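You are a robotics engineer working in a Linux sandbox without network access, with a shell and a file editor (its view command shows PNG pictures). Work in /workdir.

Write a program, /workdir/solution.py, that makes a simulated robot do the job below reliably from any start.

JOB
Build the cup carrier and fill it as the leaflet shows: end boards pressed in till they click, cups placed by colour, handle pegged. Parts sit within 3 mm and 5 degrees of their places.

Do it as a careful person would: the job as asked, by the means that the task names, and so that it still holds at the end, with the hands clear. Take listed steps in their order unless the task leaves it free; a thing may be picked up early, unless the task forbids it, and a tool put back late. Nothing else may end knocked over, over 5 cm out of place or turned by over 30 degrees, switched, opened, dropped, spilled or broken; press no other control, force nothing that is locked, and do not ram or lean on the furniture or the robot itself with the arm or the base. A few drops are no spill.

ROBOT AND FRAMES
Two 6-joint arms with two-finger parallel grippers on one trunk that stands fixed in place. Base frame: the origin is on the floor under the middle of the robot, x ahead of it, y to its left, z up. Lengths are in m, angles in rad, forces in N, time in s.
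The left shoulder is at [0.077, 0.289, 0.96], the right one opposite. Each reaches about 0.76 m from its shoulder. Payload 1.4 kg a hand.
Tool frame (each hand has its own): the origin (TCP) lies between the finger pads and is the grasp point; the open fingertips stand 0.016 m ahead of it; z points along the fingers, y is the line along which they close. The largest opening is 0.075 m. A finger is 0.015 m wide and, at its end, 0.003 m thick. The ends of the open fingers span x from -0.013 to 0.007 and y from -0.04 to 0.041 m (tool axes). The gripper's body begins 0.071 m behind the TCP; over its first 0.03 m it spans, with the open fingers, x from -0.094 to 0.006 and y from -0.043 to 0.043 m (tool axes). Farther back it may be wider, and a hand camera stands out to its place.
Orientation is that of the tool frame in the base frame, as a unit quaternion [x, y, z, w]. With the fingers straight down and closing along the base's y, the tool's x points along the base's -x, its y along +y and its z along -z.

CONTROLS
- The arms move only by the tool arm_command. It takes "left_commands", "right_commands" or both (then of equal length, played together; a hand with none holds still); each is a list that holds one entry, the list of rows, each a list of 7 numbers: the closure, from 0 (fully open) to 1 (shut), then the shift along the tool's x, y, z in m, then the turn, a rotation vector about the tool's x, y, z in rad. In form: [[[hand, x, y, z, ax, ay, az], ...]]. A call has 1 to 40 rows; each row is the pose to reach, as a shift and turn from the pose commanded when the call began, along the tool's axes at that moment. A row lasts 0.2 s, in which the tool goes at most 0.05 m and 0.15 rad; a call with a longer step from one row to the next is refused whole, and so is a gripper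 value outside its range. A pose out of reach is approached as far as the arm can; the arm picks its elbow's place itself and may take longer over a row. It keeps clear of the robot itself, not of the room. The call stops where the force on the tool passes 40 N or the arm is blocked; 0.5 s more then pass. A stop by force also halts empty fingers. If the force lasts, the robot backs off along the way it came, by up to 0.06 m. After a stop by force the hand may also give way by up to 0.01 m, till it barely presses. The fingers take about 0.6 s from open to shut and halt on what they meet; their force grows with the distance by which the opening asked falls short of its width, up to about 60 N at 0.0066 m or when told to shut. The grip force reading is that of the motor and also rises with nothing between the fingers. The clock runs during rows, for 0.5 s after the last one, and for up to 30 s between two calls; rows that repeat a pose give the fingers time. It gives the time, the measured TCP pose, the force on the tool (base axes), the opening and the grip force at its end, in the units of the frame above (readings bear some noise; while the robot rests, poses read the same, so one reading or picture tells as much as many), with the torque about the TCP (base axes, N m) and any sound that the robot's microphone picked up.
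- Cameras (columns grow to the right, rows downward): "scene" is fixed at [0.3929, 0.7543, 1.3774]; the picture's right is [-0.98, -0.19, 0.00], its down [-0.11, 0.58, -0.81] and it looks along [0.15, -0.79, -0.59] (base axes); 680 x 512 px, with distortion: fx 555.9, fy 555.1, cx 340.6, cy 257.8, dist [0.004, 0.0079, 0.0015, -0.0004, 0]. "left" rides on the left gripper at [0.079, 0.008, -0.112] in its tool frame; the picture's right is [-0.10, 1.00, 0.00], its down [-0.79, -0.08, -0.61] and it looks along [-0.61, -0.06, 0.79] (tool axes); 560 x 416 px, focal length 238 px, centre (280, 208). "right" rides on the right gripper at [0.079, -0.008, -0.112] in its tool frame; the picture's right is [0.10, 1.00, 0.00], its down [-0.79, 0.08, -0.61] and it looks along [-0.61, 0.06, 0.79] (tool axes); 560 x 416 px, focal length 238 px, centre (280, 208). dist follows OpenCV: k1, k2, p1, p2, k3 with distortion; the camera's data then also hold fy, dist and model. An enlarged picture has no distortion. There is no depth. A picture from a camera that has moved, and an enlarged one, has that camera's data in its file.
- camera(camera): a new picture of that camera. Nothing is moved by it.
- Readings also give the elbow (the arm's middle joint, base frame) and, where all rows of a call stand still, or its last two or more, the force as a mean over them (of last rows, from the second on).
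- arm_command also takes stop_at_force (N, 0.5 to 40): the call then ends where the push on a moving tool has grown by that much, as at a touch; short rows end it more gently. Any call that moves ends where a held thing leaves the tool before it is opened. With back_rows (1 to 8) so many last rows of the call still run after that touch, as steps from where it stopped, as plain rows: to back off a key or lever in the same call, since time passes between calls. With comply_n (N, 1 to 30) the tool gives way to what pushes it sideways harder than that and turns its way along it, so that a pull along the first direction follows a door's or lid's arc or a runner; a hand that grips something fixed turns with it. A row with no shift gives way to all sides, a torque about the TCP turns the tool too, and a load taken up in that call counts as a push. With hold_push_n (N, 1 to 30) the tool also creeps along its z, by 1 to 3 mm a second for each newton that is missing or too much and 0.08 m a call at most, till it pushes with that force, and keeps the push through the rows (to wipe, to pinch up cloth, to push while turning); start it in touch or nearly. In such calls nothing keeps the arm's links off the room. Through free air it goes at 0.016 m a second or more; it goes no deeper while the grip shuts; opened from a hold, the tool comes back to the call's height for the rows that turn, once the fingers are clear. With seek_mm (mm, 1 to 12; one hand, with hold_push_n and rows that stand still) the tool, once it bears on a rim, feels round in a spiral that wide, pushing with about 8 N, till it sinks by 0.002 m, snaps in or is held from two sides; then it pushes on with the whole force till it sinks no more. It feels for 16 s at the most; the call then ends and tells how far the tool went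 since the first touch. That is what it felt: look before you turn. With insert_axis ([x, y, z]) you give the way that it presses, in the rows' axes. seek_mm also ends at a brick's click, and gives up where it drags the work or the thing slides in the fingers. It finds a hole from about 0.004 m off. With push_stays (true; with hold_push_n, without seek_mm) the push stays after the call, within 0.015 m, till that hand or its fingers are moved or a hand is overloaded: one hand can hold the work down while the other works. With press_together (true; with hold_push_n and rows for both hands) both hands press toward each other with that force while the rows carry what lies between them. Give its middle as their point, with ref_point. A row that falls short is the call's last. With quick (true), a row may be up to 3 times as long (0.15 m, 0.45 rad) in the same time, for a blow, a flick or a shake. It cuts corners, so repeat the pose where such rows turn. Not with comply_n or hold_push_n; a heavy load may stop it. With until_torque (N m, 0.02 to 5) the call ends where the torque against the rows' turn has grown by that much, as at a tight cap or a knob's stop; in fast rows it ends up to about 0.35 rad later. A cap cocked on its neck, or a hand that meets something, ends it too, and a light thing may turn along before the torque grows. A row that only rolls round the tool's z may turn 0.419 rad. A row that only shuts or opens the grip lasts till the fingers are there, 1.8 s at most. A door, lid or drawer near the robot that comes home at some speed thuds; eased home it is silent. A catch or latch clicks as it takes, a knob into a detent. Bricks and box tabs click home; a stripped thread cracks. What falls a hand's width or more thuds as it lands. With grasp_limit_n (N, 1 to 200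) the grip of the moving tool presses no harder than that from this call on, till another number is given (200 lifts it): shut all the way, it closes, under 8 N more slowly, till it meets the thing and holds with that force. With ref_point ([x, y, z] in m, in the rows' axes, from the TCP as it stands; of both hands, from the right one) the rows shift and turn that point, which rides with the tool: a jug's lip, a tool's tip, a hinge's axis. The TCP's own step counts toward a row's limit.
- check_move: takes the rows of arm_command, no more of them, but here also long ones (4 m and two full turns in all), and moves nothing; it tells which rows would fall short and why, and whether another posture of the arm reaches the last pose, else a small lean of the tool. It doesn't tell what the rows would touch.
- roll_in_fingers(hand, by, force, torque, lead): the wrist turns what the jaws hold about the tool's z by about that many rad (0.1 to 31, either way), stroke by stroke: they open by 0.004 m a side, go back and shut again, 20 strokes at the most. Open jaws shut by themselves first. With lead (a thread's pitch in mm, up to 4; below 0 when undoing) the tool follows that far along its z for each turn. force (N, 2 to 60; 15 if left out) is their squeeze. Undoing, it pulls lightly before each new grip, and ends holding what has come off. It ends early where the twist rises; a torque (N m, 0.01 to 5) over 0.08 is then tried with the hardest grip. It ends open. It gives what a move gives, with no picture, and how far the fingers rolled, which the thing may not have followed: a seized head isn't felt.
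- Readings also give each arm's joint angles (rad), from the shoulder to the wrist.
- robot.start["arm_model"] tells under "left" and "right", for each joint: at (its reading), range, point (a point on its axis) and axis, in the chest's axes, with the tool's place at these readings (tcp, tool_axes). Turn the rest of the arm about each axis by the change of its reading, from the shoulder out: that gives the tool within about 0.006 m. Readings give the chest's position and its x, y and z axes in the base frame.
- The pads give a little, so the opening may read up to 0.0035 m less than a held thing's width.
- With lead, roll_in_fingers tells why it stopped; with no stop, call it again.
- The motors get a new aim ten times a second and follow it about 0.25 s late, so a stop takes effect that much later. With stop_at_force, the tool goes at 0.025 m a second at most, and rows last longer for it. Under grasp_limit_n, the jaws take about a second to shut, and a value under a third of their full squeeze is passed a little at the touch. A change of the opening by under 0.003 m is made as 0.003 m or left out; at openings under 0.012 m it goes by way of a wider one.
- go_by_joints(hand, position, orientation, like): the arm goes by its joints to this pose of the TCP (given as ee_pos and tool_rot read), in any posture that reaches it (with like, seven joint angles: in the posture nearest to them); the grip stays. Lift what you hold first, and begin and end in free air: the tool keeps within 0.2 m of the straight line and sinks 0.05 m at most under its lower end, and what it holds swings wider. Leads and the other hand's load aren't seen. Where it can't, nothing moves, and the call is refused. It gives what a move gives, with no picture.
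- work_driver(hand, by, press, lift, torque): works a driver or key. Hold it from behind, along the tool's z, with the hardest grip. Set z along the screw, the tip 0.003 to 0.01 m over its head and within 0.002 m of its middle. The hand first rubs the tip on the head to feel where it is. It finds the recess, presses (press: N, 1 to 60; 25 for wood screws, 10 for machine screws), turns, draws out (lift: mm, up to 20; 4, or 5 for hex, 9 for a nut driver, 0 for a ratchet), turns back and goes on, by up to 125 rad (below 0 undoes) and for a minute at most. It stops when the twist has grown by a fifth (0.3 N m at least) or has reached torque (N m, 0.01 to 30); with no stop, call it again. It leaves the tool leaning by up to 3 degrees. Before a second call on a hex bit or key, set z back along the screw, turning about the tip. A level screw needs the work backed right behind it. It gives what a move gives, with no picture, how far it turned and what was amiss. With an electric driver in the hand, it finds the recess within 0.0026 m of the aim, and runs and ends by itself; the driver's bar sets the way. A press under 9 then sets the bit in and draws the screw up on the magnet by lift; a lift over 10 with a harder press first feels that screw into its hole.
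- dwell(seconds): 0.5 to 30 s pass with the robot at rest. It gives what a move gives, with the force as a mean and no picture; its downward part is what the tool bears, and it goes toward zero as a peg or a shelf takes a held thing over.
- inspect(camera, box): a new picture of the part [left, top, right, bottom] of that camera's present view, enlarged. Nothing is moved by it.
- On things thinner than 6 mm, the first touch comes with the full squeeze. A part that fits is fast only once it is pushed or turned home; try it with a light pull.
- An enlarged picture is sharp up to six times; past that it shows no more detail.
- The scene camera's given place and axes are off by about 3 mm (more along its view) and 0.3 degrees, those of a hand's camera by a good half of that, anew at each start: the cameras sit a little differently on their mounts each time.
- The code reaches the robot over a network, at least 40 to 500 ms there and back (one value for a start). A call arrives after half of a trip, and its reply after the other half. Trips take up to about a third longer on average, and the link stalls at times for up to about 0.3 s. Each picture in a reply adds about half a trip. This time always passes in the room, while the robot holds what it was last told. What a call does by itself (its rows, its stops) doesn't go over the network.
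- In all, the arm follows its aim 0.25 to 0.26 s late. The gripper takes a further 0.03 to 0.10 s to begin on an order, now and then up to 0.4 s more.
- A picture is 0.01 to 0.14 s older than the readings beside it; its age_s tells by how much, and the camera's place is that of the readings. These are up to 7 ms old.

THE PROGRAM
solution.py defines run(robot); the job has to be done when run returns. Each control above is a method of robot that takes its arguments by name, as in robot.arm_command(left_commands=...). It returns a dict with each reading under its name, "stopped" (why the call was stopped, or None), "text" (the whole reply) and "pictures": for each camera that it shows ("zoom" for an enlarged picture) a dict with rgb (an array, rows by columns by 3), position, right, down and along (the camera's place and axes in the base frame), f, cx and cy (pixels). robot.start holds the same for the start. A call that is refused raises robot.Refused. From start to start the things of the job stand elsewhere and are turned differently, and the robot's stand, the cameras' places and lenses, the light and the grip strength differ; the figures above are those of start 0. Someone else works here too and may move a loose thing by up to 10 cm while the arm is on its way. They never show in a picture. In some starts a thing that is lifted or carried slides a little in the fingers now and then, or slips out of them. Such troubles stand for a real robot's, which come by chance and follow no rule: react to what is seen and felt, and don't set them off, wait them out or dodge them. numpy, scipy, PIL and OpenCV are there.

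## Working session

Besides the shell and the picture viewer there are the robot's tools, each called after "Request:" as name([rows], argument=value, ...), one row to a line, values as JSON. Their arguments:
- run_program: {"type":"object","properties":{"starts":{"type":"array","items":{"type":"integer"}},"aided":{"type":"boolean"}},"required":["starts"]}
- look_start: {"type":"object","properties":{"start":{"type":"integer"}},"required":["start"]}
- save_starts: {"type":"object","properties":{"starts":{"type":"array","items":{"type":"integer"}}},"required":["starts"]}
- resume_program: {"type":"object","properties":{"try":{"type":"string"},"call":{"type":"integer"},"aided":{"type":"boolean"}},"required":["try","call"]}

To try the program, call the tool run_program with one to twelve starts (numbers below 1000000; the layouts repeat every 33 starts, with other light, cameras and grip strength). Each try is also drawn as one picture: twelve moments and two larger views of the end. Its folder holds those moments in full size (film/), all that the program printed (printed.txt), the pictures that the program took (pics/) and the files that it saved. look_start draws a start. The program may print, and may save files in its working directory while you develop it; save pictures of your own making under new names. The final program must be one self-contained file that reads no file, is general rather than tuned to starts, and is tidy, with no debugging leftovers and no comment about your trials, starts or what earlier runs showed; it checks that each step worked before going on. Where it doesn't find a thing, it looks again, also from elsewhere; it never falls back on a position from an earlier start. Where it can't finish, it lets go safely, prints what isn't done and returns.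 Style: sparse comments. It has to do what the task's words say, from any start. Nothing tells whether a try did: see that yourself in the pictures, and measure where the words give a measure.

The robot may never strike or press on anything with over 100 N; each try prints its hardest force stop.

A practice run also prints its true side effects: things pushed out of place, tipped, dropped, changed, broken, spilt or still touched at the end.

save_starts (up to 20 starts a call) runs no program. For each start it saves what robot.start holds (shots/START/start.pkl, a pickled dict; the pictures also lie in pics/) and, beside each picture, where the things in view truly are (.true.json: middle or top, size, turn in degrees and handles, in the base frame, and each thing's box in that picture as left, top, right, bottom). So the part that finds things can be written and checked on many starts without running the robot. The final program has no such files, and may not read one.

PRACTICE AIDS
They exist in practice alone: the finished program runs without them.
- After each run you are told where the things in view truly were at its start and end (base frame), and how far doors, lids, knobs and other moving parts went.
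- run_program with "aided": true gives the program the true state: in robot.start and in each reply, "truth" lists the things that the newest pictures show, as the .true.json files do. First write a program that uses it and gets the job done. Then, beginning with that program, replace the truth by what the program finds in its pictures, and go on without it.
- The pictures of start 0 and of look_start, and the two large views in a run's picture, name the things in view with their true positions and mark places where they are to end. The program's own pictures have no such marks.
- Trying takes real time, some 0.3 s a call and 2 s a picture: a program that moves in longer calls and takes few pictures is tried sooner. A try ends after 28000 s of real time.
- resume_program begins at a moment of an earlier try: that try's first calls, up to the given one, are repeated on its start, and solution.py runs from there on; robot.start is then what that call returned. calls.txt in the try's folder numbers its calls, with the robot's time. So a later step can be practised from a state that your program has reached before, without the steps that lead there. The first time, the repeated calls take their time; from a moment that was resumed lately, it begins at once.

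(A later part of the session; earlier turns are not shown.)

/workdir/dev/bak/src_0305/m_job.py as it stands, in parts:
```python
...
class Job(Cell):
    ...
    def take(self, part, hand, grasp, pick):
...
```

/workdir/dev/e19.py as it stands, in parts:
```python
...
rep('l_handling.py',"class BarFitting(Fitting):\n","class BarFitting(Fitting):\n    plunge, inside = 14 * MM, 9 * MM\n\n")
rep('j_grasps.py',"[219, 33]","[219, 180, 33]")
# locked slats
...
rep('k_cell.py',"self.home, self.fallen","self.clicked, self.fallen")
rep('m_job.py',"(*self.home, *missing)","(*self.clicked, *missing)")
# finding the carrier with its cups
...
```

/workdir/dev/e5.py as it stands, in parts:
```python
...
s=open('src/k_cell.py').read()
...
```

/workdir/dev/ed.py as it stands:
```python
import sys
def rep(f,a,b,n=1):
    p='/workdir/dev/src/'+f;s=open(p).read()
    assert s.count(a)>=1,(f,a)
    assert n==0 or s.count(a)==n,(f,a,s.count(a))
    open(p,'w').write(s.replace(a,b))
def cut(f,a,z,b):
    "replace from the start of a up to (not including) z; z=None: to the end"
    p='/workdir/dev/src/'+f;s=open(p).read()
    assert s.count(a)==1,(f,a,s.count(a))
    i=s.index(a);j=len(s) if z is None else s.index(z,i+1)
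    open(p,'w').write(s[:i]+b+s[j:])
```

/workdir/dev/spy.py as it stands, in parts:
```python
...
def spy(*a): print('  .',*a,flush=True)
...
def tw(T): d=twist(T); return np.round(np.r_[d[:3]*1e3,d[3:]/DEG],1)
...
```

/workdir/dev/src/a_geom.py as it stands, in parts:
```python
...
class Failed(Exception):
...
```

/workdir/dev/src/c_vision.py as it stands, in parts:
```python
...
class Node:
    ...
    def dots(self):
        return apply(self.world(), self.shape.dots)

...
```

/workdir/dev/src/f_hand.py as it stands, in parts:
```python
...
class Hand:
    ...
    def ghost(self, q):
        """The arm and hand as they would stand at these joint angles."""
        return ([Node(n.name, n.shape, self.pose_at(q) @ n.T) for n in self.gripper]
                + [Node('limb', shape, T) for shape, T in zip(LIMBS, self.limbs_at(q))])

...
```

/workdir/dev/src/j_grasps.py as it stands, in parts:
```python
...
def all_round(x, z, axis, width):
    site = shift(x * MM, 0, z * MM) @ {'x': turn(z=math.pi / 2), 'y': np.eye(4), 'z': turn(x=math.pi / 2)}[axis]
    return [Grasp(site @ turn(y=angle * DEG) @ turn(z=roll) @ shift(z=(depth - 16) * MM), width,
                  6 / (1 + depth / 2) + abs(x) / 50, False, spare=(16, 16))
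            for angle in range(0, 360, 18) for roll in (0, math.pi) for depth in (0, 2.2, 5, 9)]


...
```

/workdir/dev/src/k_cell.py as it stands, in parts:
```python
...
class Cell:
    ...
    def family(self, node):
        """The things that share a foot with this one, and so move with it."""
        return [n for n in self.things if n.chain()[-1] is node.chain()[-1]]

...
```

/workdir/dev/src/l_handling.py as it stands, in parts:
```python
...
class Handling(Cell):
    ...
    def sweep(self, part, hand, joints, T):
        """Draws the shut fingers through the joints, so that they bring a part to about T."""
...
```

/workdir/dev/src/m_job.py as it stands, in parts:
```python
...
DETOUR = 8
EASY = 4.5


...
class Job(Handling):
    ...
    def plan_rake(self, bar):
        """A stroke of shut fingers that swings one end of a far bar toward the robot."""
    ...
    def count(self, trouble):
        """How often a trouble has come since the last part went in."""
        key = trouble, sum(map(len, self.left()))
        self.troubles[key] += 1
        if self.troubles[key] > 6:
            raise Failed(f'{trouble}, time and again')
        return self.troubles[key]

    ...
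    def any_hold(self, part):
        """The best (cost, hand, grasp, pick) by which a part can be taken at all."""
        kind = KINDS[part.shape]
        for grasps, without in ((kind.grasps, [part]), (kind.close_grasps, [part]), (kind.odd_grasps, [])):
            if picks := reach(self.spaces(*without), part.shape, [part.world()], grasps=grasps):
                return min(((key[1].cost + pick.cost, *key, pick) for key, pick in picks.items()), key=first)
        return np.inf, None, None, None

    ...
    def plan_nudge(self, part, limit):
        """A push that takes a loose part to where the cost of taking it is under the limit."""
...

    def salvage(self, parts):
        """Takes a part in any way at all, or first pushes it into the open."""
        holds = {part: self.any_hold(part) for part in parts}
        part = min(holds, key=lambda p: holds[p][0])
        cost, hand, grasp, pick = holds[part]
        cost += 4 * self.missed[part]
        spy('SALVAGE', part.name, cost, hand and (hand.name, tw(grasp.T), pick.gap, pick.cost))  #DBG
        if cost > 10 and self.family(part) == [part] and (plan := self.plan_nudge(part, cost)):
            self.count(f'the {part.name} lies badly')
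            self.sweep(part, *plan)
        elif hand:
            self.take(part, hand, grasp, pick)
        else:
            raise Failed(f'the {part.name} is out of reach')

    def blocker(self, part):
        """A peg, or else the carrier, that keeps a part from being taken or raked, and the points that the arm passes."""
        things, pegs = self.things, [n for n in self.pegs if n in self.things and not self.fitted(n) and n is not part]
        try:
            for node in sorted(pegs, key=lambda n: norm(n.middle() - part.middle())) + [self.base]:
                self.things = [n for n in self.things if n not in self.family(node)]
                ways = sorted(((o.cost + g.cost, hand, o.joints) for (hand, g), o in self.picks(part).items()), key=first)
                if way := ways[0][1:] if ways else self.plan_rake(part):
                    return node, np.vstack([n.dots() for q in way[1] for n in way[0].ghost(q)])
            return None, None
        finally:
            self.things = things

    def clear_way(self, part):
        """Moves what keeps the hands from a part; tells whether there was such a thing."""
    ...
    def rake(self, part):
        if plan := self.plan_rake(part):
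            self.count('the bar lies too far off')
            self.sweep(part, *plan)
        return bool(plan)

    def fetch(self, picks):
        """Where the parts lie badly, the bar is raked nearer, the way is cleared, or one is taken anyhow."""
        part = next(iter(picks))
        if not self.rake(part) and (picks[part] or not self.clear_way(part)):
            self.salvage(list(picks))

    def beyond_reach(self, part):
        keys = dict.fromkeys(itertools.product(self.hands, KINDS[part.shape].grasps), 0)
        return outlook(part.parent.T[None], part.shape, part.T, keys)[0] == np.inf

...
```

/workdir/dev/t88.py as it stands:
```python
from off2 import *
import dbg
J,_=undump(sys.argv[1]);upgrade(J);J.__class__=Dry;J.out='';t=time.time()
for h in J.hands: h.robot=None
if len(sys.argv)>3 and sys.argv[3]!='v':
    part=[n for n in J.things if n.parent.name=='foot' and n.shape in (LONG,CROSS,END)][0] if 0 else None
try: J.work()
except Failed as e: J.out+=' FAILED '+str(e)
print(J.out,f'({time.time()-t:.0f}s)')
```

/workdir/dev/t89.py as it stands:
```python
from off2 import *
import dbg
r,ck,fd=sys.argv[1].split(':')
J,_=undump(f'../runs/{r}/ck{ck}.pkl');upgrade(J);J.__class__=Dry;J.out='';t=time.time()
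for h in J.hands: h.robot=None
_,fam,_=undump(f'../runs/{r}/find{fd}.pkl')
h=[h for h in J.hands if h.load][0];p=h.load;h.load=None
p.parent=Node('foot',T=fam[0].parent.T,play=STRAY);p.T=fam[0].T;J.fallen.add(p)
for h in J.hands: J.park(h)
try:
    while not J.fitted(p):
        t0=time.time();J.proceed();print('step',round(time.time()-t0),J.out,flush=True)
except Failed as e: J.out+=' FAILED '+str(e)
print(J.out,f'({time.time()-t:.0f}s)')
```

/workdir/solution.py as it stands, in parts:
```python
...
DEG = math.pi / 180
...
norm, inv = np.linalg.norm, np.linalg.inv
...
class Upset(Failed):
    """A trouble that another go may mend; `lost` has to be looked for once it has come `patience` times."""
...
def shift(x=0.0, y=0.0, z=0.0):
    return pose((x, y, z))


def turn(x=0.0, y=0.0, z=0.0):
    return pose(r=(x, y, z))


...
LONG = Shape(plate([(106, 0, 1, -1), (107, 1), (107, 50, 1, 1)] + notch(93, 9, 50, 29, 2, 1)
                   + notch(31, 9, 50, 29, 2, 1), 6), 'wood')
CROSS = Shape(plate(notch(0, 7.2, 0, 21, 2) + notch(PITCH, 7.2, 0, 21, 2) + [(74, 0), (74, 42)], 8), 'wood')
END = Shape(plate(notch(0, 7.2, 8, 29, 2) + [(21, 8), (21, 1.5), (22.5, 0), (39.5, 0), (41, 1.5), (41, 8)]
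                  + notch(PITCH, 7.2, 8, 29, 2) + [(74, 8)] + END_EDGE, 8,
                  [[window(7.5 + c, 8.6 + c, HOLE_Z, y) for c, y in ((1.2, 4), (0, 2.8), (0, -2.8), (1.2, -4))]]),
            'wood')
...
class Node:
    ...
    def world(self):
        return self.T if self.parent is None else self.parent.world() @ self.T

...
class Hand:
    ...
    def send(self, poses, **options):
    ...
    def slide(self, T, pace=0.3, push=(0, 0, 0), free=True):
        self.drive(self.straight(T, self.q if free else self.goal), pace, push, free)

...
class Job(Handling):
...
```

```bash
cd /workdir/dev; cat > e20.py <<'E'
from ed import *
cut('m_job.py',"    def salvage(self, parts):","    def blocker(","")
cut('m_job.py',"                ways = sorted(((o.cost","            return None, None","""                cost, hand, _, pick = self.any_hold(part)
                if way := (hand, pick.joints) if cost < POOR else self.plan_rake(part):
                    return node, np.vstack([n.dots() for q in way[1] for n in way[0].ghost(q)])
""")
cut('m_job.py',"    def fetch(self, picks):","    def beyond_reach",'''    def fetch(self, parts):
        """Where the parts lie badly, one is raked nearer, given room, pushed into the open or taken in any way at all."""
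        holds = {part: self.any_hold(part) for part in parts}
        part = min(holds, key=lambda p: holds[p][0])
        cost, hand, grasp, pick = holds[part]
        spy('SALVAGE', part.name, cost, hand and (hand.name, tw(grasp.T), pick.gap, pick.cost))  #DBG
        if self.rake(part) or cost > POOR and self.clear_way(part):
            return
        cost += 4 * self.missed[part]
        if cost > POOR and self.family(part) == [part] and (plan := self.plan_nudge(part, cost)):
            self.count(f'the {part.name} lies badly')
            self.sweep(part, *plan)
        elif hand:
            self.take(part, hand, grasp, pick)
        else:
            raise Failed(f'the {part.name} is out of reach')

''')
rep('m_job.py',"EASY = 4.5\n","EASY, POOR = 4.5, 11\n")
rep('j_grasps.py',"spare=(16, 16)","spare=(13, 13)")
E
python e20.py; export OMP_NUM_THREADS=1; (python t89.py 031_start61:0167:0181 v > v/o61.txt 2>&1; python t89.py 031_start62:0131:0146 v > v/o62.txt 2>&1) & python t89.py 031_start63:0187:0203 v > v/o63.txt 2>&1; python t88.py ../runs/031_start21/ck0711.pkl v > v/o21.txt 2>&1;  wait; tail -n 30 v/o6[123].txt v/o21.txt | cut -c1-220
```

```text
==> v/o61.txt <==
  . SALVAGE cross slat 8.743982620652904 ('left', array([65.7, 13.1, 21. , 89.2, 14.1, 14.1]), np.float64(0.00518605847203454), np.float64(4.486839763510047))
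step 2 
  . handover 23.2 [ 80.5  -3.4  21.   59.8 -82.3 -82.3] [ 0.6288  0.4588  2.0253 -0.555   1.5893 -0.7481] [0.3704 0.2472 1.5737 0.6901 1.4875 1.4057]
step 4  HANDOVER
  . handover 4.2 [ 30.3   0.   38.2   0.  162.    0. ] [ 0.5153 -0.1219  2.3748 -0.535   1.5078  0.9474] [0.4055 0.376  1.2766 0.8591 1.4513 1.4077]
step 3  HANDOVER HANDOVER
  . PLAN cross slat left True 3.0 [ 30.3   0.   38.2   0.  162.    0. ] None 0.010807029088950922 [ 0.586   0.683   1.6979  0.3881  1.5634 -0.0661]
step 1  HANDOVER HANDOVER cross slatl10
 HANDOVER HANDOVER cross slatl10 (9s)

==> v/o62.txt <==
  . SALVAGE long slat inf None
  . drag 15.1 4.0 (array([428.3,  21.7, 730. ,  -0. ,   0. ,  90.1]), array([460. ,   0. , 730. ,   0. ,   0. ,  75.1]), 'long slat', 'right')
step 4  [0.46,0.00,75]
  . SALVAGE long slat 8.201456305044815 ('left', array([ 77. , -13.8,  25. , -90. ,  -0. ,  -0. ]), np.float64(0.006503291433858646), np.float64(3.804313447901958))
step 1  [0.46,0.00,75]
  . handover 6.0 [ -7.8   0.   38.    0.  148.    0. ] [ 0.4328  0.3261  1.8785  0.9101  1.1736 -0.5767] [ 0.887   0.3737  2.5207 -0.9084  1.3292 -1.7349]
step 2  [0.46,0.00,75] HANDOVER
  . PLAN long slat right True 2.7 [ -7.8   0.   38.    0.  148.    0. ] None 0.01304011281852707 [ 0.4894  0.979   1.2318  0.5342  1.1644 -0.7465]
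step 1  [0.46,0.00,75] HANDOVER long slatr10
 [0.46,0.00,75] HANDOVER long slatr10 (8s)

==> v/o63.txt <==
  . SALVAGE cross slat 7.816560989258678 ('left', array([ 81.2,   8.1,  21. ,  82.7, -42.1, -42.1]), np.float64(0.006500718154699806), np.float64(3.559418132115821))
step 1 
  . handover 5.8 [ 30.3   0.   38.2   0.  162.    0. ] [ 1.1476 -0.0793  2.3812  0.3312  2.3155 -1.4126] [0.535  0.6855 1.5192 0.8799 0.9389 1.4548]
step 4  HANDOVER
  . PLAN cross slat right True 3.4 [ 30.3   0.   38.2   0.  162.    0. ] None 0.010358429606234221 [0.7045 0.8361 1.4071 0.5835 1.7642 0.5769]
step 1  HANDOVER cross slatr10
 HANDOVER cross slatr10 (6s)

==> v/o21.txt <==
  . rake inf None
  . SALVAGE handle bar inf None
  . rake inf None
  . rake inf None
  . rake inf None
  . rake 24.8 (array([739.3, -33. , 738. ,  -0. ,  -0. , 101.8]), array([717.5, -43.5, 738. ,   0. ,  -0. , -50.2]), 'left', array([ 0.2805,  1.3749,  0.8637, -0.0736,  1.0572, -1.5991]))
  . drag 31.8 6.6 (array([505.8,  37.6, 730. ,   0. ,   0. ,  49.8]), array([ 460. , -100. ,  730. ,   -0. ,    0. ,   79.8]), 'end board', 'left')
  . rake 24.8 (array([739.3, -33. , 738. ,  -0. ,  -0. , 101.8]), array([717.5, -43.5, 738. ,   0. ,  -0. , -50.2]), 'left', array([ 0.2813,  1.3738,  0.8665, -0.0765,  1.0603, -1.5963]))
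  . PLAN handle bar left True 7.2 [-117.7    0.    10.7    0.   138.     0. ] 0.022499999706046103 0.00765578267428324 [ 0.4701  0.7944  1.2003  0.8391  0.8504 -1.2373]
  . PLAN peg right False 12.3 [-10.    0.    0.3   0.   60.    0. ] 0.019652885411032828 0.019652885682969967 [-0.0977  0.5889  2.0932  0.3668  2.0667  1.3111]
  . PLAN peg right True 5.6 [-10.    0.   24.7   0.  122.    0. ] 0.020599146878246377 0.010439711700715884 [-0.1107  0.4083  1.87    0.7574  0.5415 -1.3693]
  . PLAN peg right False 14.1 [-11.4   4.3   0.5  80.9  46.7  46.7] 0.00965284941281554 0.02160519746013234 [-0.3131  0.5602  2.111   0.2245  1.4157 -0.42  ]
  . PLAN peg right True 7.1 [-10.8   0.   22.8   0.  112.    0. ] 0.02094194298407781 0.005260767671211018 [ 0.509   0.436   2.1703 -0.5881  1.2406 -0.1067]
 [0.46,-0.10,80] RAKEl handle barl7 ~pegr7 pegr6 ~pegr7 pegr7 (31s)
```

```bash
cd /workdir/dev; cat build.py; cat > exp40.py <<'E'
# practice only: lets plates go after the lift, stops after the end boards
_take=Job.take;_begin=Job.begin
def begin(s):
    _begin(s);s.steps=s.steps[:3];s.rng=np.random.default_rng(int(abs(s.base.world()[0,3])*1e7)%100000)
    s.todo={LONG:int(s.rng.integers(3)),CROSS:int(s.rng.integers(2)),END:int(s.rng.integers(2))}
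def take(s,part,hand,grasp,pick):
    inrack=part.parent.seat is not None
    _take(s,part,hand,grasp,pick)
    if inrack and part.shape in s.todo:
        s.todo[part.shape]-=1
        if s.todo[part.shape]==-1:
            side=s.rng.choice([-1,1]);W=part.world()
            hand.slide(W@shift(y=side*s.rng.uniform(.003,.007))@turn(x=-side*s.rng.uniform(3,8)*DEG,z=s.rng.normal()*2*DEG)@inv(W)@hand.tool.T)
            hand.closure=.65;hand.send([hand.aim]*3);spy('INJECT',part.name,side)
            raise Upset(f'the {part.name} was let go',part)
Job.take=take;Job.begin=begin;Job.touch_up=lambda s:None
E
cp -r src bak/src_032; python build.py dev exp40.py 2>&1 | tail -1; tail -c 900 ../solution.py | head -12; export OMP_NUM_THREADS=1; (nohup python off2.py "range(33)" > v/dry032.txt 2>&1 &)
```

```text
import glob,sys
src=[open(f).read().strip('\n') for f in sorted(glob.glob('/workdir/dev/src/*.py'))]
text='\n\n\n'.join(src)+'\n'
if 'final' in sys.argv:
    text=''.join(l for l in text.splitlines(True) if '#DBG' not in l)
else:
    r=[a for a in sys.argv[1:] if a.endswith('.pkl')]
    text+=f'\nRESUME={r[0] if r else None!r}\n'+open('/workdir/dev/spy.py').read()+open('/workdir/dev/live.py').read()+''.join(open(a).read() for a in sys.argv[1:] if a.endswith('.py'))
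compile(text,'solution.py','exec')
open('/workdir/solution.py','w').write(text);print(len(text.splitlines()),'lines')
2831 lines
 after the lift, stops after the end boards
_take=Job.take;_begin=Job.begin
def begin(s):
    _begin(s);s.steps=s.steps[:3];s.rng=np.random.default_rng(int(abs(s.base.world()[0,3])*1e7)%100000)
    s.todo={LONG:int(s.rng.integers(3)),CROSS:int(s.rng.integers(2)),END:int(s.rng.integers(2))}
def take(s,part,hand,grasp,pick):
    inrack=part.parent.seat is not None
    _take(s,part,hand,grasp,pick)
    if inrack and part.shape in s.todo:
        s.todo[part.shape]-=1
        if s.todo[part.shape]==-1:
            side=s.rng.choice([-1,1]);W=part.world()
```

Request:
run_program(starts=[66,67,68,69,70,71,72,73,74,75,76,77], aided=true)

```text
start 66: the program ran to its end; ended at 550 s after 238 calls; force stops 0; side effects: none; picture: runs/032_start66/film.png
truly, at the start (base frame, m): carrier base middle [0.545, 0.001, 0.737], turned 2.0 degrees; long slat middle [0.549, 0.226, 0.761], turned 28.0 degrees; long slat middle [0.565, 0.194, 0.761], turned 28.0 degrees; long slat middle [0.582, 0.162, 0.761], turned 28.0 degrees; cross slat middle [0.515, 0.29, 0.757], turned -62.0 degrees; cross slat middle [0.532, 0.258, 0.757], turned -62.0 degrees; tall tea cup middle [0.396, -0.245, 0.766], turned -97.0 degrees; tall tea cup middle [0.543, -0.332, 0.766], turned 21.0 degrees; tall tea cup middle [0.428, -0.321, 0.766], turned 84.0 degrees; tall tea cup middle [0.518, -0.185, 0.766], turned -84.0 degrees; tall tea cup middle [0.609, -0.191, 0.766], turned -4.0 degrees; tall tea cup middle [0.589, -0.418, 0.766], turned -80.0 degrees; handle bar middle [0.653, -0.356, 0.738], turned -84.0 degrees; handle peg middle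 [0.379, -0.417, 0.737], turned 164.0 degrees; handle peg middle [0.496, -0.498, 0.737], turned -126.0 degrees; end board middle [0.482, 0.354, 0.805], turned -62.0 degrees
truly, at the end (base frame, m): carrier base middle [0.411, 0.004, 0.737], turned -86.0 degrees; long slat middle [0.473, 0.008, 0.761], turned -86.0 degrees; long slat middle [0.349, 0.0, 0.761], turned -86.0 degrees; long slat middle [0.412, 0.003, 0.761], turned -86.0 degrees; cross slat middle [0.515, 0.291, 0.757], turned -62.0 degrees; cross slat middle [0.515, 0.265, 0.769], turned -62.0 degrees; tall tea cup middle [0.396, -0.245, 0.766], turned -97.0 degrees; tall tea cup middle [0.543, -0.332, 0.766], turned 21.0 degrees; tall tea cup middle [0.428, -0.321, 0.766], turned 84.0 degrees; tall tea cup middle [0.518, -0.185, 0.766], turned -84.0 degrees; tall tea cup middle [0.609, -0.191, 0.766], turned -4.0 degrees; tall tea cup middle [0.589, -0.418, 0.766], turned -80.0 degrees; handle bar middle [0.639, -0.358, 0.738], turned -78.0 degrees; handle peg middle [0.379, -0.417, 0.737], turned 164.0 degrees; handle peg middle [0.496, -0.498, 0.737], turned -126.0 degrees; end board middle [0.482, 0.354, 0.805], turned -63.0 degrees
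the long slat was let go
the long slat slid in the fingers
the cross slat was let go
giving up: the cross slat is out of reach
not put in: cross slat, cross slat, end board, end board

start 67: the program ran to its end; ended at 235 s after 103 calls; force stops 0; side effects: none; picture: runs/032_start67/film.png
truly, at the start (base frame, m): carrier base middle [0.449, -0.005, 0.737], turned 9.0 degrees; long slat middle [0.536, 0.221, 0.761], turned -21.0 degrees; long slat middle [0.523, 0.188, 0.761], turned -21.0 degrees; long slat middle [0.51, 0.154, 0.761], turned -21.0 degrees; cross slat middle [0.562, 0.289, 0.757], turned -111.0 degrees; cross slat middle [0.549, 0.255, 0.757], turned -111.0 degrees; tall tea cup middle [0.388, -0.175, 0.766], turned 101.0 degrees; tall tea cup middle [0.407, -0.3, 0.766], turned -160.0 degrees; tall tea cup middle [0.363, -0.426, 0.766], turned 133.0 degrees; tall tea cup middle [0.469, -0.153, 0.766], turned -124.0 degrees; tall tea cup middle [0.581, -0.162, 0.766], turned -103.0 degrees; tall tea cup middle [0.524, -0.273, 0.766], turned -42.0 degrees; handle bar middle [0.631, -0.345, 0.738], turned -85.0 degrees; handle peg middle [0.405, -0.5, 0.737], turned 46.0 degrees; handle peg middle [0.457, -0.372, 0.737], turned 55.0 degrees; end board middle [0.588, 0.356, 0.805], turned -111.0 degrees
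truly, at the end (base frame, m): carrier base middle [0.449, -0.005, 0.737], turned 9.0 degrees; long slat middle [0.536, 0.221, 0.761], turned -21.0 degrees; long slat middle [0.523, 0.188, 0.761], turned -21.0 degrees; long slat middle [0.086, 0.159, 0.049], turned -43.0 degrees; cross slat middle [0.562, 0.289, 0.757], turned -111.0 degrees; cross slat middle [0.549, 0.255, 0.757], turned -111.0 degrees; tall tea cup middle [0.388, -0.175, 0.766], turned 101.0 degrees; tall tea cup middle [0.407, -0.3, 0.766], turned -160.0 degrees; tall tea cup middle [0.363, -0.426, 0.766], turned 133.0 degrees; tall tea cup middle [0.469, -0.153, 0.766], turned -124.0 degrees; tall tea cup middle [0.581, -0.162, 0.766], turned -103.0 degrees; tall tea cup middle [0.524, -0.273, 0.766], turned -42.0 degrees; handle bar middle [0.603, -0.343, 0.738], turned -100.0 degrees; handle peg middle [0.405, -0.5, 0.737], turned 46.0 degrees; handle peg middle [0.457, -0.372, 0.737], turned 55.0 degrees; end board middle [0.588, 0.356, 0.805], turned -111.0 degrees
the long slat was let go
the right hand has no clear way back
the right hand has no clear way back
the right hand has no clear way back
the right hand has no clear way back
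the right hand has no clear way back
the right hand has no clear way back
the right hand has no clear way back
giving up: the right hand has no clear way back, time and again
not put in: long slat, long slat, long slat, cross slat, cross slat, end board, end board

start 68: the program ran to its end; ended at 410 s after 199 calls; force stops 0; side effects: none; picture: runs/032_start68/film.png
truly, at the start (base frame, m): carrier base middle [0.465, 0.016, 0.737], turned -1.0 degrees; long slat middle [0.45, 0.268, 0.761], turned -32.0 degrees; long slat middle [0.431, 0.238, 0.761], turned -32.0 degrees; long slat middle [0.412, 0.208, 0.761], turned -32.0 degrees; cross slat middle [0.489, 0.329, 0.757], turned -122.0 degrees; cross slat middle [0.47, 0.299, 0.757], turned -122.0 degrees; tall tea cup middle [0.376, -0.133, 0.766], turned 67.0 degrees; tall tea cup middle [0.44, -0.297, 0.766], turned -127.0 degrees; tall tea cup middle [0.304, -0.221, 0.766], turned -29.0 degrees; tall tea cup middle [0.615, -0.135, 0.766], turned 18.0 degrees; tall tea cup middle [0.485, -0.156, 0.766], turned -154.0 degrees; tall tea cup middle [0.524, -0.274, 0.766], turned -10.0 degrees; handle bar middle [0.711, -0.251, 0.738], turned -178.0 degrees; handle peg middle [0.391, -0.443, 0.737], turned -105.0 degrees; handle peg middle [0.543, -0.381, 0.737], turned 47.0 degrees; end board middle [0.528, 0.39, 0.805], turned -122.0 degrees
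truly, at the end (base frame, m): carrier base middle [0.354, 0.053, 0.737], turned -90.0 degrees; long slat middle [0.338, -0.002, 0.747], turned -91.0 degrees; long slat middle [0.289, 0.053, 0.761], turned -90.0 degrees; long slat middle [0.419, 0.054, 0.761], turned -90.0 degrees; cross slat middle [0.489, 0.328, 0.757], turned -123.0 degrees; cross slat middle [0.469, 0.298, 0.757], turned -123.0 degrees; tall tea cup middle [0.376, -0.133, 0.766], turned 67.0 degrees; tall tea cup middle [0.44, -0.297, 0.766], turned -127.0 degrees; tall tea cup middle [0.304, -0.221, 0.766], turned -29.0 degrees; tall tea cup middle [0.615, -0.135, 0.766], turned 18.0 degrees; tall tea cup middle [0.485, -0.156, 0.766], turned -154.0 degrees; tall tea cup middle [0.524, -0.274, 0.766], turned -10.0 degrees; handle bar middle [0.711, -0.251, 0.738], turned -178.0 degrees; handle peg middle [0.391, -0.443, 0.737], turned -105.0 degrees; handle peg middle [0.543, -0.381, 0.737], turned 47.0 degrees; end board middle [0.527, 0.389, 0.805], turned -122.0 degrees
the long slat slipped out of the left hand
the long slat slid in the fingers
the long slat was let go
the left hand has no clear way back
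the left hand has no clear way back
the left hand has no clear way back
the left hand has no clear way back
the left hand has no clear way back
the left hand has no clear way back
the left hand has no clear way back
giving up: the left hand has no clear way back, time and again
the left hand has no clear way back
not put in: long slat, cross slat, cross slat, end board, end board

start 69: the program ran to its end; ended at 430 s after 184 calls; force stops 0; side effects: none; picture: runs/032_start69/film.png
truly, at the start (base frame, m): carrier base middle [0.516, -0.051, 0.737], turned 10.0 degrees; long slat middle [0.558, 0.167, 0.761], turned 6.0 degrees; long slat middle [0.562, 0.131, 0.761], turned 6.0 degrees; long slat middle [0.566, 0.095, 0.761], turned 6.0 degrees; cross slat middle [0.55, 0.238, 0.757], turned -84.0 degrees; cross slat middle [0.554, 0.202, 0.757], turned -84.0 degrees; tall tea cup middle [0.385, -0.239, 0.766], turned 88.0 degrees; tall tea cup middle [0.484, -0.401, 0.766], turned -164.0 degrees; tall tea cup middle [0.396, -0.409, 0.766], turned -87.0 degrees; tall tea cup middle [0.599, -0.354, 0.766], turned 173.0 degrees; tall tea cup middle [0.395, -0.327, 0.766], turned -160.0 degrees; tall tea cup middle [0.601, -0.498, 0.766], turned 121.0 degrees; handle bar middle [0.697, -0.208, 0.738], turned 98.0 degrees; handle peg middle [0.355, -0.539, 0.761], turned -121.0 degrees; handle peg middle [0.501, -0.474, 0.737], turned 151.0 degrees; end board middle [0.542, 0.31, 0.805], turned -84.0 degrees
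truly, at the end (base frame, m): carrier base middle [0.452, -0.046, 0.737], turned -50.0 degrees; long slat middle [0.404, -0.085, 0.761], turned 129.0 degrees; long slat middle [0.562, 0.131, 0.761], turned 6.0 degrees; long slat middle [0.566, 0.095, 0.761], turned 6.0 degrees; cross slat middle [0.55, 0.238, 0.757], turned -84.0 degrees; cross slat middle [0.554, 0.202, 0.757], turned -84.0 degrees; tall tea cup middle [0.385, -0.239, 0.766], turned 88.0 degrees; tall tea cup middle [0.484, -0.401, 0.766], turned -164.0 degrees; tall tea cup middle [0.396, -0.409, 0.766], turned -87.0 degrees; tall tea cup middle [0.599, -0.354, 0.766], turned 173.0 degrees; tall tea cup middle [0.395, -0.327, 0.766], turned -160.0 degrees; tall tea cup middle [0.601, -0.498, 0.766], turned 121.0 degrees; handle bar middle [0.653, -0.229, 0.738], turned 123.0 degrees; handle peg middle [0.355, -0.539, 0.761], turned -121.0 degrees; handle peg middle [0.501, -0.474, 0.737], turned 151.0 degrees; end board middle [0.542, 0.31, 0.805], turned -84.0 degrees
the long slat was let go
giving up: the bar lies too far off, time and again
not put in: long slat, long slat, cross slat, cross slat, end board, end board

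start 70: the program ran to its end; ended at 1224 s after 595 calls; force stops 0; side effects: none; picture: runs/032_start70/film.png
truly, at the start (base frame, m): carrier base middle [0.519, -0.022, 0.737], turned -100.0 degrees; long slat middle [0.571, 0.231, 0.761], turned -8.0 degrees; long slat middle [0.566, 0.195, 0.761], turned -8.0 degrees; long slat middle [0.561, 0.16, 0.761], turned -8.0 degrees; cross slat middle [0.581, 0.302, 0.757], turned -98.0 degrees; cross slat middle [0.576, 0.267, 0.757], turned -98.0 degrees; tall tea cup middle [0.377, -0.341, 0.766], turned 107.0 degrees; tall tea cup middle [0.386, -0.225, 0.766], turned 175.0 degrees; tall tea cup middle [0.353, -0.435, 0.766], turned -164.0 degrees; tall tea cup middle [0.561, -0.216, 0.766], turned 10.0 degrees; tall tea cup middle [0.481, -0.212, 0.766], turned 6.0 degrees; tall tea cup middle [0.536, -0.32, 0.766], turned 159.0 degrees; handle bar middle [0.693, -0.349, 0.738], turned -90.0 degrees; handle peg middle [0.44, -0.509, 0.737], turned -133.0 degrees; handle peg middle [0.487, -0.434, 0.761], turned -3.0 degrees; end board middle [0.59, 0.374, 0.805], turned -98.0 degrees
truly, at the end (base frame, m): carrier base middle [0.411, 0.004, 0.737], turned -99.0 degrees; long slat middle [0.349, 0.013, 0.761], turned -99.0 degrees; long slat middle [0.472, -0.007, 0.761], turned -100.0 degrees; long slat middle [0.411, 0.003, 0.761], turned -100.0 degrees; cross slat middle [0.405, -0.027, 0.765], turned -99.0 degrees; cross slat middle [0.415, 0.034, 0.765], turned -99.0 degrees; tall tea cup middle [0.377, -0.341, 0.766], turned 107.0 degrees; tall tea cup middle [0.386, -0.225, 0.766], turned 175.0 degrees; tall tea cup middle [0.353, -0.435, 0.766], turned -164.0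 degrees; tall tea cup middle [0.561, -0.216, 0.766], turned 10.0 degrees; tall tea cup middle [0.481, -0.212, 0.766], turned 6.0 degrees; tall tea cup middle [0.596, -0.278, 0.766], turned 170.0 degrees; handle bar middle [0.619, -0.318, 0.738], turned -128.0 degrees; handle peg middle [0.44, -0.509, 0.737], turned -133.0 degrees; handle peg middle [0.487, -0.434, 0.761], turned -3.0 degrees; end board middle [0.426, 0.095, 0.806], turned -99.0 degrees
the long slat was let go
the long slat slid in the fingers
the cross slat was let go
the cross slat slid in the fingers
the handle bar is not where it was
the handle bar is not where it was
the handle bar is not where it was
the handle bar is not where it was
the end board was let go
the carrier is built, filled and pegged

start 71: the program ran to its end; ended at 858 s after 415 calls; force stops 0; side effects: cc end0 on the floor; picture: runs/032_start71/film.png
truly, at the start (base frame, m): carrier base middle [0.543, 0.094, 0.737], turned 87.0 degrees; long slat middle [0.483, 0.329, 0.761], turned 12.0 degrees; long slat middle [0.49, 0.294, 0.761], turned 12.0 degrees; long slat middle [0.498, 0.259, 0.761], turned 12.0 degrees; cross slat middle [0.467, 0.399, 0.757], turned -78.0 degrees; cross slat middle [0.475, 0.364, 0.757], turned -78.0 degrees; tall tea cup middle [0.368, -0.149, 0.766], turned -37.0 degrees; tall tea cup middle [0.448, -0.218, 0.766], turned -3.0 degrees; tall tea cup middle [0.402, -0.329, 0.766], turned 159.0 degrees; tall tea cup middle [0.588, -0.135, 0.766], turned 55.0 degrees; tall tea cup middle [0.504, -0.097, 0.766], turned -128.0 degrees; tall tea cup middle [0.566, -0.231, 0.766], turned 34.0 degrees; handle bar middle [0.478, -0.43, 0.738], turned -177.0 degrees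; handle peg middle [0.478, -0.31, 0.761], turned -2.0 degrees; handle peg middle [0.602, -0.355, 0.737], turned 26.0 degrees; end board middle [0.451, 0.47, 0.805], turned -78.0 degrees
truly, at the end (base frame, m): carrier base middle [0.413, 0.046, 0.737], turned 103.0 degrees; long slat middle [0.352, 0.033, 0.761], turned -77.0 degrees; long slat middle [0.413, 0.046, 0.761], turned -77.0 degrees; long slat middle [0.474, 0.06, 0.761], turned -77.0 degrees; cross slat middle [0.42, 0.016, 0.765], turned -78.0 degrees; cross slat middle [0.406, 0.077, 0.765], turned -78.0 degrees; tall tea cup middle [0.368, -0.149, 0.766], turned -37.0 degrees; tall tea cup middle [0.448, -0.218, 0.766], turned -3.0 degrees; tall tea cup middle [0.402, -0.329, 0.766], turned 159.0 degrees; tall tea cup middle [0.588, -0.135, 0.766], turned 55.0 degrees; tall tea cup middle [0.504, -0.097, 0.766], turned -128.0 degrees; tall tea cup middle [0.566, -0.231, 0.766], turned 34.0 degrees; handle bar middle [0.478, -0.43, 0.738], turned -177.0 degrees; handle peg middle [0.478, -0.31, 0.761], turned -2.0 degrees; handle peg middle [0.602, -0.355, 0.737], turned 26.0 degrees; end board middle [0.033, -0.357, 0.004], turned 3.0 degrees
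the long slat was let go
the cross slat slipped out of the left hand
the end board was let go
the right hand has no clear way
the right hand has no clear way
the right hand has no clear way
the end board had to be put aside
giving up: the end board was not found
not put in: end board

start 72: the program ran to its end; ended at 610 s after 280 calls; force stops 0; side effects: none; picture: runs/032_start72/film.png
truly, at the start (base frame, m): carrier base middle [0.466, 0.046, 0.737], turned -32.0 degrees; long slat middle [0.397, 0.288, 0.761], turned 9.0 degrees; long slat middle [0.403, 0.253, 0.761], turned 9.0 degrees; long slat middle [0.408, 0.217, 0.761], turned 9.0 degrees; cross slat middle [0.387, 0.359, 0.757], turned -81.0 degrees; cross slat middle [0.392, 0.324, 0.757], turned -81.0 degrees; tall tea cup middle [0.319, -0.123, 0.766], turned -9.0 degrees; tall tea cup middle [0.433, -0.28, 0.766], turned -20.0 degrees; tall tea cup middle [0.346, -0.211, 0.766], turned -30.0 degrees; tall tea cup middle [0.549, -0.213, 0.766], turned -5.0 degrees; tall tea cup middle [0.434, -0.202, 0.766], turned 88.0 degrees; tall tea cup middle [0.56, -0.39, 0.766], turned -103.0 degrees; handle bar middle [0.617, -0.304, 0.738], turned -90.0 degrees; handle peg middle [0.313, -0.337, 0.737], turned 168.0 degrees; handle peg middle [0.487, -0.45, 0.737], turned -55.0 degrees; end board middle [0.376, 0.431, 0.805], turned -81.0 degrees
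truly, at the end (base frame, m): carrier base middle [0.406, 0.012, 0.737], turned -76.0 degrees; long slat middle [0.406, 0.013, 0.761], turned -76.0 degrees; long slat middle [0.346, -0.002, 0.761], turned -76.0 degrees; long slat middle [0.466, 0.027, 0.761], turned -76.0 degrees; cross slat middle [0.318, -0.019, 0.773], turned 14.0 degrees; cross slat middle [0.399, 0.043, 0.765], turned -77.0 degrees; tall tea cup middle [0.319, -0.123, 0.766], turned -9.0 degrees; tall tea cup middle [0.433, -0.28, 0.766], turned -20.0 degrees; tall tea cup middle [0.346, -0.211, 0.766], turned -30.0 degrees; tall tea cup middle [0.549, -0.213, 0.766], turned -5.0 degrees; tall tea cup middle [0.434, -0.202, 0.766], turned 88.0 degrees; tall tea cup middle [0.56, -0.39, 0.766], turned -103.0 degrees; handle bar middle [0.617, -0.304, 0.738], turned -90.0 degrees; handle peg middle [0.313, -0.337, 0.737], turned 168.0 degrees; handle peg middle [0.487, -0.45, 0.737], turned -55.0 degrees; end board middle [0.377, 0.431, 0.805], turned -82.0 degrees
the long slat was let go
the long slat slid in the fingers
the cross slat was let go
the left hand has no clear way back
the left hand has no clear way back
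the left hand has no clear way back
the left hand has no clear way back
the left hand has no clear way back
the left hand has no clear way back
the left hand has no clear way back
giving up: the left hand has no clear way back, time and again
the left hand has no clear way back
not put in: cross slat, end board, end board

start 73: the program ran to its end; ended at 1343 s after 627 calls; force stops 0; side effects: none; picture: runs/032_start73/film.png
truly, at the start (base frame, m): carrier base middle [0.473, -0.019, 0.737], turned 97.0 degrees; long slat middle [0.453, 0.28, 0.761], turned 18.0 degrees; long slat middle [0.464, 0.245, 0.761], turned 18.0 degrees; long slat middle [0.475, 0.211, 0.761], turned 18.0 degrees; cross slat middle [0.431, 0.348, 0.757], turned -72.0 degrees; cross slat middle [0.442, 0.314, 0.757], turned -72.0 degrees; tall tea cup middle [0.333, -0.156, 0.766], turned 19.0 degrees; tall tea cup middle [0.376, -0.232, 0.766], turned 14.0 degrees; tall tea cup middle [0.284, -0.269, 0.766], turned -158.0 degrees; tall tea cup middle [0.537, -0.205, 0.766], turned 12.0 degrees; tall tea cup middle [0.468, -0.21, 0.766], turned -1.0 degrees; tall tea cup middle [0.512, -0.295, 0.766], turned 30.0 degrees; handle bar middle [0.71, -0.327, 0.738], turned -15.0 degrees; handle peg middle [0.392, -0.33, 0.737], turned 163.0 degrees; handle peg middle [0.44, -0.422, 0.761], turned 4.0 degrees; end board middle [0.408, 0.417, 0.805], turned -72.0 degrees
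truly, at the end (base frame, m): carrier base middle [0.375, 0.009, 0.737], turned 81.0 degrees; long slat middle [0.314, 0.018, 0.761], turned -98.0 degrees; long slat middle [0.375, 0.009, 0.761], turned -98.0 degrees; long slat middle [0.436, 0.0, 0.761], turned -98.0 degrees; cross slat middle [0.379, 0.04, 0.765], turned -99.0 degrees; cross slat middle [0.37, -0.021, 0.765], turned -99.0 degrees; tall tea cup middle [0.333, -0.156, 0.766], turned 19.0 degrees; tall tea cup middle [0.376, -0.232, 0.766], turned 14.0 degrees; tall tea cup middle [0.284, -0.269, 0.766], turned -158.0 degrees; tall tea cup middle [0.537, -0.205, 0.766], turned 12.0 degrees; tall tea cup middle [0.468, -0.21, 0.766], turned -1.0 degrees; tall tea cup middle [0.512, -0.295, 0.766], turned 30.0 degrees; handle bar middle [0.71, -0.327, 0.738], turned -15.0 degrees; handle peg middle [0.392, -0.33, 0.737], turned 163.0 degrees; handle peg middle [0.44, -0.422, 0.761], turned 4.0 degrees; end board middle [0.361, -0.083, 0.806], turned -98.0 degrees
the long slat was let go
the cross slat was let go
the cross slat was missed
the cross slat was missed
the end board was let go
the end board is not where it was
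giving up: the end board was not found
not put in: end board

start 74: the program ran to its end; ended at 216 s after 94 calls; force stops 0; side effects: none; picture: runs/032_start74/film.png
truly, at the start (base frame, m): carrier base middle [0.472, 0.02, 0.737], turned -163.0 degrees; long slat middle [0.475, 0.246, 0.761], turned -13.0 degrees; long slat middle [0.467, 0.211, 0.761], turned -13.0 degrees; long slat middle [0.459, 0.176, 0.761], turned -13.0 degrees; cross slat middle [0.49, 0.316, 0.757], turned -103.0 degrees; cross slat middle [0.482, 0.281, 0.757], turned -103.0 degrees; tall tea cup middle [0.314, -0.148, 0.766], turned 70.0 degrees; tall tea cup middle [0.365, -0.255, 0.766], turned -71.0 degrees; tall tea cup middle [0.285, -0.269, 0.766], turned -104.0 degrees; tall tea cup middle [0.554, -0.191, 0.766], turned -88.0 degrees; tall tea cup middle [0.481, -0.21, 0.766], turned 10.0 degrees; tall tea cup middle [0.532, -0.365, 0.766], turned 175.0 degrees; handle bar middle [0.602, -0.292, 0.738], turned -90.0 degrees; handle peg middle [0.306, -0.326, 0.737], turned -102.0 degrees; handle peg middle [0.383, -0.412, 0.761], turned 10.0 degrees; end board middle [0.506, 0.386, 0.805], turned -103.0 degrees
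truly, at the end (base frame, m): carrier base middle [0.472, 0.02, 0.737], turned -163.0 degrees; long slat middle [0.475, 0.246, 0.761], turned -13.0 degrees; long slat middle [0.467, 0.211, 0.761], turned -13.0 degrees; long slat middle [0.349, 0.181, 0.733], turned 110.0 degrees; cross slat middle [0.49, 0.316, 0.757], turned -103.0 degrees; cross slat middle [0.482, 0.281, 0.757], turned -103.0 degrees; tall tea cup middle [0.314, -0.148, 0.766], turned 70.0 degrees; tall tea cup middle [0.365, -0.255, 0.766], turned -71.0 degrees; tall tea cup middle [0.285, -0.269, 0.766], turned -104.0 degrees; tall tea cup middle [0.554, -0.191, 0.766], turned -88.0 degrees; tall tea cup middle [0.481, -0.21, 0.766], turned 10.0 degrees; tall tea cup middle [0.532, -0.365, 0.766], turned 175.0 degrees; handle bar middle [0.602, -0.292, 0.738], turned -90.0 degrees; handle peg middle [0.306, -0.326, 0.737], turned -102.0 degrees; handle peg middle [0.383, -0.412, 0.761], turned 10.0 degrees; end board middle [0.506, 0.386, 0.805], turned -103.0 degrees
the long slat was let go
the right hand has no clear way back
the right hand has no clear way back
the right hand has no clear way back
the right hand has no clear way back
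the right hand has no clear way back
the right hand has no clear way back
the right hand has no clear way back
giving up: the right hand has no clear way back, time and again
not put in: long slat, long slat, long slat, cross slat, cross slat, end board, end board

start 75: the program ran to its end; ended at 978 s after 420 calls; force stops 0; side effects: none; picture: runs/032_start75/film.png
truly, at the start (base frame, m): carrier base middle [0.416, 0.021, 0.737], turned -11.0 degrees; long slat middle [0.483, 0.302, 0.761], turned 32.0 degrees; long slat middle [0.502, 0.271, 0.761], turned 32.0 degrees; long slat middle [0.521, 0.241, 0.761], turned 32.0 degrees; cross slat middle [0.445, 0.363, 0.757], turned -58.0 degrees; cross slat middle [0.464, 0.332, 0.757], turned -58.0 degrees; tall tea cup middle [0.258, -0.141, 0.766], turned -138.0 degrees; tall tea cup middle [0.358, -0.274, 0.766], turned 27.0 degrees; tall tea cup middle [0.261, -0.338, 0.766], turned 94.0 degrees; tall tea cup middle [0.458, -0.193, 0.766], turned 123.0 degrees; tall tea cup middle [0.352, -0.145, 0.766], turned -12.0 degrees; tall tea cup middle [0.518, -0.305, 0.766], turned -41.0 degrees; handle bar middle [0.388, -0.459, 0.738], turned 2.0 degrees; handle peg middle [0.439, -0.323, 0.737], turned -71.0 degrees; handle peg middle [0.492, -0.419, 0.737], turned -125.0 degrees; end board middle [0.407, 0.424, 0.805], turned -58.0 degrees
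truly, at the end (base frame, m): carrier base middle [0.374, 0.038, 0.737], turned -85.0 degrees; long slat middle [0.435, 0.043, 0.761], turned -85.0 degrees; long slat middle [0.311, 0.033, 0.761], turned -85.0 degrees; long slat middle [0.373, 0.038, 0.761], turned 95.0 degrees; cross slat middle [0.37, 0.069, 0.765], turned -85.0 degrees; cross slat middle [0.376, 0.007, 0.765], turned -85.0 degrees; tall tea cup middle [0.258, -0.141, 0.766], turned -138.0 degrees; tall tea cup middle [0.358, -0.274, 0.766], turned 27.0 degrees; tall tea cup middle [0.261, -0.338, 0.766], turned 94.0 degrees; tall tea cup middle [0.458, -0.193, 0.766], turned 123.0 degrees; tall tea cup middle [0.352, -0.145, 0.766], turned -12.0 degrees; tall tea cup middle [0.518, -0.305, 0.766], turned -41.0 degrees; handle bar middle [0.388, -0.459, 0.738], turned 2.0 degrees; handle peg middle [0.439, -0.323, 0.737], turned -71.0 degrees; handle peg middle [0.492, -0.419, 0.737], turned -125.0 degrees; end board middle [0.407, 0.424, 0.805], turned -58.0 degrees
the long slat was let go
the cross slat was let go
the end board was let go
the right hand has no clear way back
the right hand has no clear way back
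the right hand has no clear way back
the right hand has no clear way back
the right hand has no clear way back
the right hand has no clear way back
the right hand has no clear way back
giving up: the right hand has no clear way back, time and again
not put in: end board, end board

start 76: the program ran to its end; ended at 808 s after 380 calls; force stops 0; side effects: none; picture: runs/032_start76/film.png
truly, at the start (base frame, m): carrier base middle [0.466, -0.018, 0.737], turned -79.0 degrees; long slat middle [0.491, 0.27, 0.761], turned -19.0 degrees; long slat middle [0.479, 0.236, 0.761], turned -19.0 degrees; long slat middle [0.467, 0.202, 0.761], turned -19.0 degrees; cross slat middle [0.515, 0.338, 0.757], turned -109.0 degrees; cross slat middle [0.503, 0.304, 0.757], turned -109.0 degrees; tall tea cup middle [0.366, -0.201, 0.766], turned 55.0 degrees; tall tea cup middle [0.465, -0.317, 0.766], turned 10.0 degrees; tall tea cup middle [0.33, -0.318, 0.766], turned 26.0 degrees; tall tea cup middle [0.526, -0.221, 0.766], turned 5.0 degrees; tall tea cup middle [0.455, -0.229, 0.766], turned -2.0 degrees; tall tea cup middle [0.636, -0.21, 0.766], turned 14.0 degrees; handle bar middle [0.577, -0.289, 0.738], turned 90.0 degrees; handle peg middle [0.508, -0.453, 0.737], turned 143.0 degrees; handle peg middle [0.307, -0.429, 0.737], turned 112.0 degrees; end board middle [0.539, 0.406, 0.805], turned -109.0 degrees
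truly, at the end (base frame, m): carrier base middle [0.363, 0.0, 0.737], turned -95.0 degrees; long slat middle [0.363, 0.0, 0.761], turned -95.0 degrees; long slat middle [0.301, 0.006, 0.761], turned -95.0 degrees; long slat middle [0.425, -0.005, 0.761], turned -95.0 degrees; cross slat middle [0.361, -0.03, 0.765], turned -95.0 degrees; cross slat middle [0.366, 0.031, 0.765], turned -95.0 degrees; tall tea cup middle [0.366, -0.201, 0.766], turned 55.0 degrees; tall tea cup middle [0.465, -0.317, 0.766], turned 10.0 degrees; tall tea cup middle [0.33, -0.318, 0.766], turned 26.0 degrees; tall tea cup middle [0.526, -0.221, 0.766], turned 5.0 degrees; tall tea cup middle [0.455, -0.229, 0.766], turned -2.0 degrees; tall tea cup middle [0.636, -0.21, 0.766], turned 14.0 degrees; handle bar middle [0.577, -0.289, 0.738], turned 90.0 degrees; handle peg middle [0.508, -0.453, 0.737], turned 143.0 degrees; handle peg middle [0.307, -0.429, 0.737], turned 112.0 degrees; end board middle [0.338, 0.421, 0.734], turned -104.0 degrees
the long slat was let go
the cross slat was let go
the end board was let go
the right hand has no clear way back
the right hand has no clear way back
the right hand has no clear way back
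the right hand has no clear way back
the right hand has no clear way back
the right hand has no clear way back
the right hand has no clear way back
giving up: the right hand has no clear way back, time and again
not put in: end board, end board

start 77: the program ran to its end; ended at 1009 s after 505 calls; force stops 0; side effects: none; picture: runs/032_start77/film.png
truly, at the start (base frame, m): carrier base middle [0.517, -0.059, 0.737], turned 180.0 degrees; long slat middle [0.533, 0.206, 0.761], turned -29.0 degrees; long slat middle [0.515, 0.175, 0.761], turned -29.0 degrees; long slat middle [0.498, 0.143, 0.761], turned -29.0 degrees; cross slat middle [0.568, 0.269, 0.757], turned -119.0 degrees; cross slat middle [0.55, 0.238, 0.757], turned -119.0 degrees; tall tea cup middle [0.286, -0.206, 0.766], turned -104.0 degrees; tall tea cup middle [0.467, -0.351, 0.766], turned -34.0 degrees; tall tea cup middle [0.336, -0.304, 0.766], turned 147.0 degrees; tall tea cup middle [0.529, -0.202, 0.766], turned -158.0 degrees; tall tea cup middle [0.437, -0.193, 0.766], turned 138.0 degrees; tall tea cup middle [0.558, -0.312, 0.766], turned 140.0 degrees; handle bar middle [0.644, -0.288, 0.738], turned -82.0 degrees; handle peg middle [0.45, -0.294, 0.737], turned 93.0 degrees; handle peg middle [0.562, -0.394, 0.737], turned -142.0 degrees; end board middle [0.602, 0.332, 0.805], turned -119.0 degrees
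truly, at the end (base frame, m): carrier base middle [0.39, -0.003, 0.737], turned -92.0 degrees; long slat middle [0.39, -0.003, 0.761], turned -92.0 degrees; long slat middle [0.328, -0.001, 0.761], turned -92.0 degrees; long slat middle [0.452, -0.005, 0.761], turned 88.0 degrees; cross slat middle [0.389, -0.034, 0.765], turned -92.0 degrees; cross slat middle [0.39, 0.028, 0.765], turned -92.0 degrees; tall tea cup middle [0.286, -0.206, 0.766], turned -104.0 degrees; tall tea cup middle [0.467, -0.351, 0.766], turned -34.0 degrees; tall tea cup middle [0.336, -0.304, 0.766], turned 147.0 degrees; tall tea cup middle [0.529, -0.202, 0.766], turned -158.0 degrees; tall tea cup middle [0.437, -0.193, 0.766], turned 138.0 degrees; tall tea cup middle [0.558, -0.312, 0.766], turned 140.0 degrees; handle bar middle [0.602, -0.293, 0.738], turned -81.0 degrees; handle peg middle [0.45, -0.294, 0.737], turned 93.0 degrees; end board middle [0.393, 0.09, 0.806], turned 88.0 degrees; end board middle [0.387, -0.096, 0.806], turned -91.0 degrees
the long slat was let go
the long slat was missed
the left hand has no clear way back
the cross slat was let go
the end board was let go
the carrier is built, filled and pegged
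```

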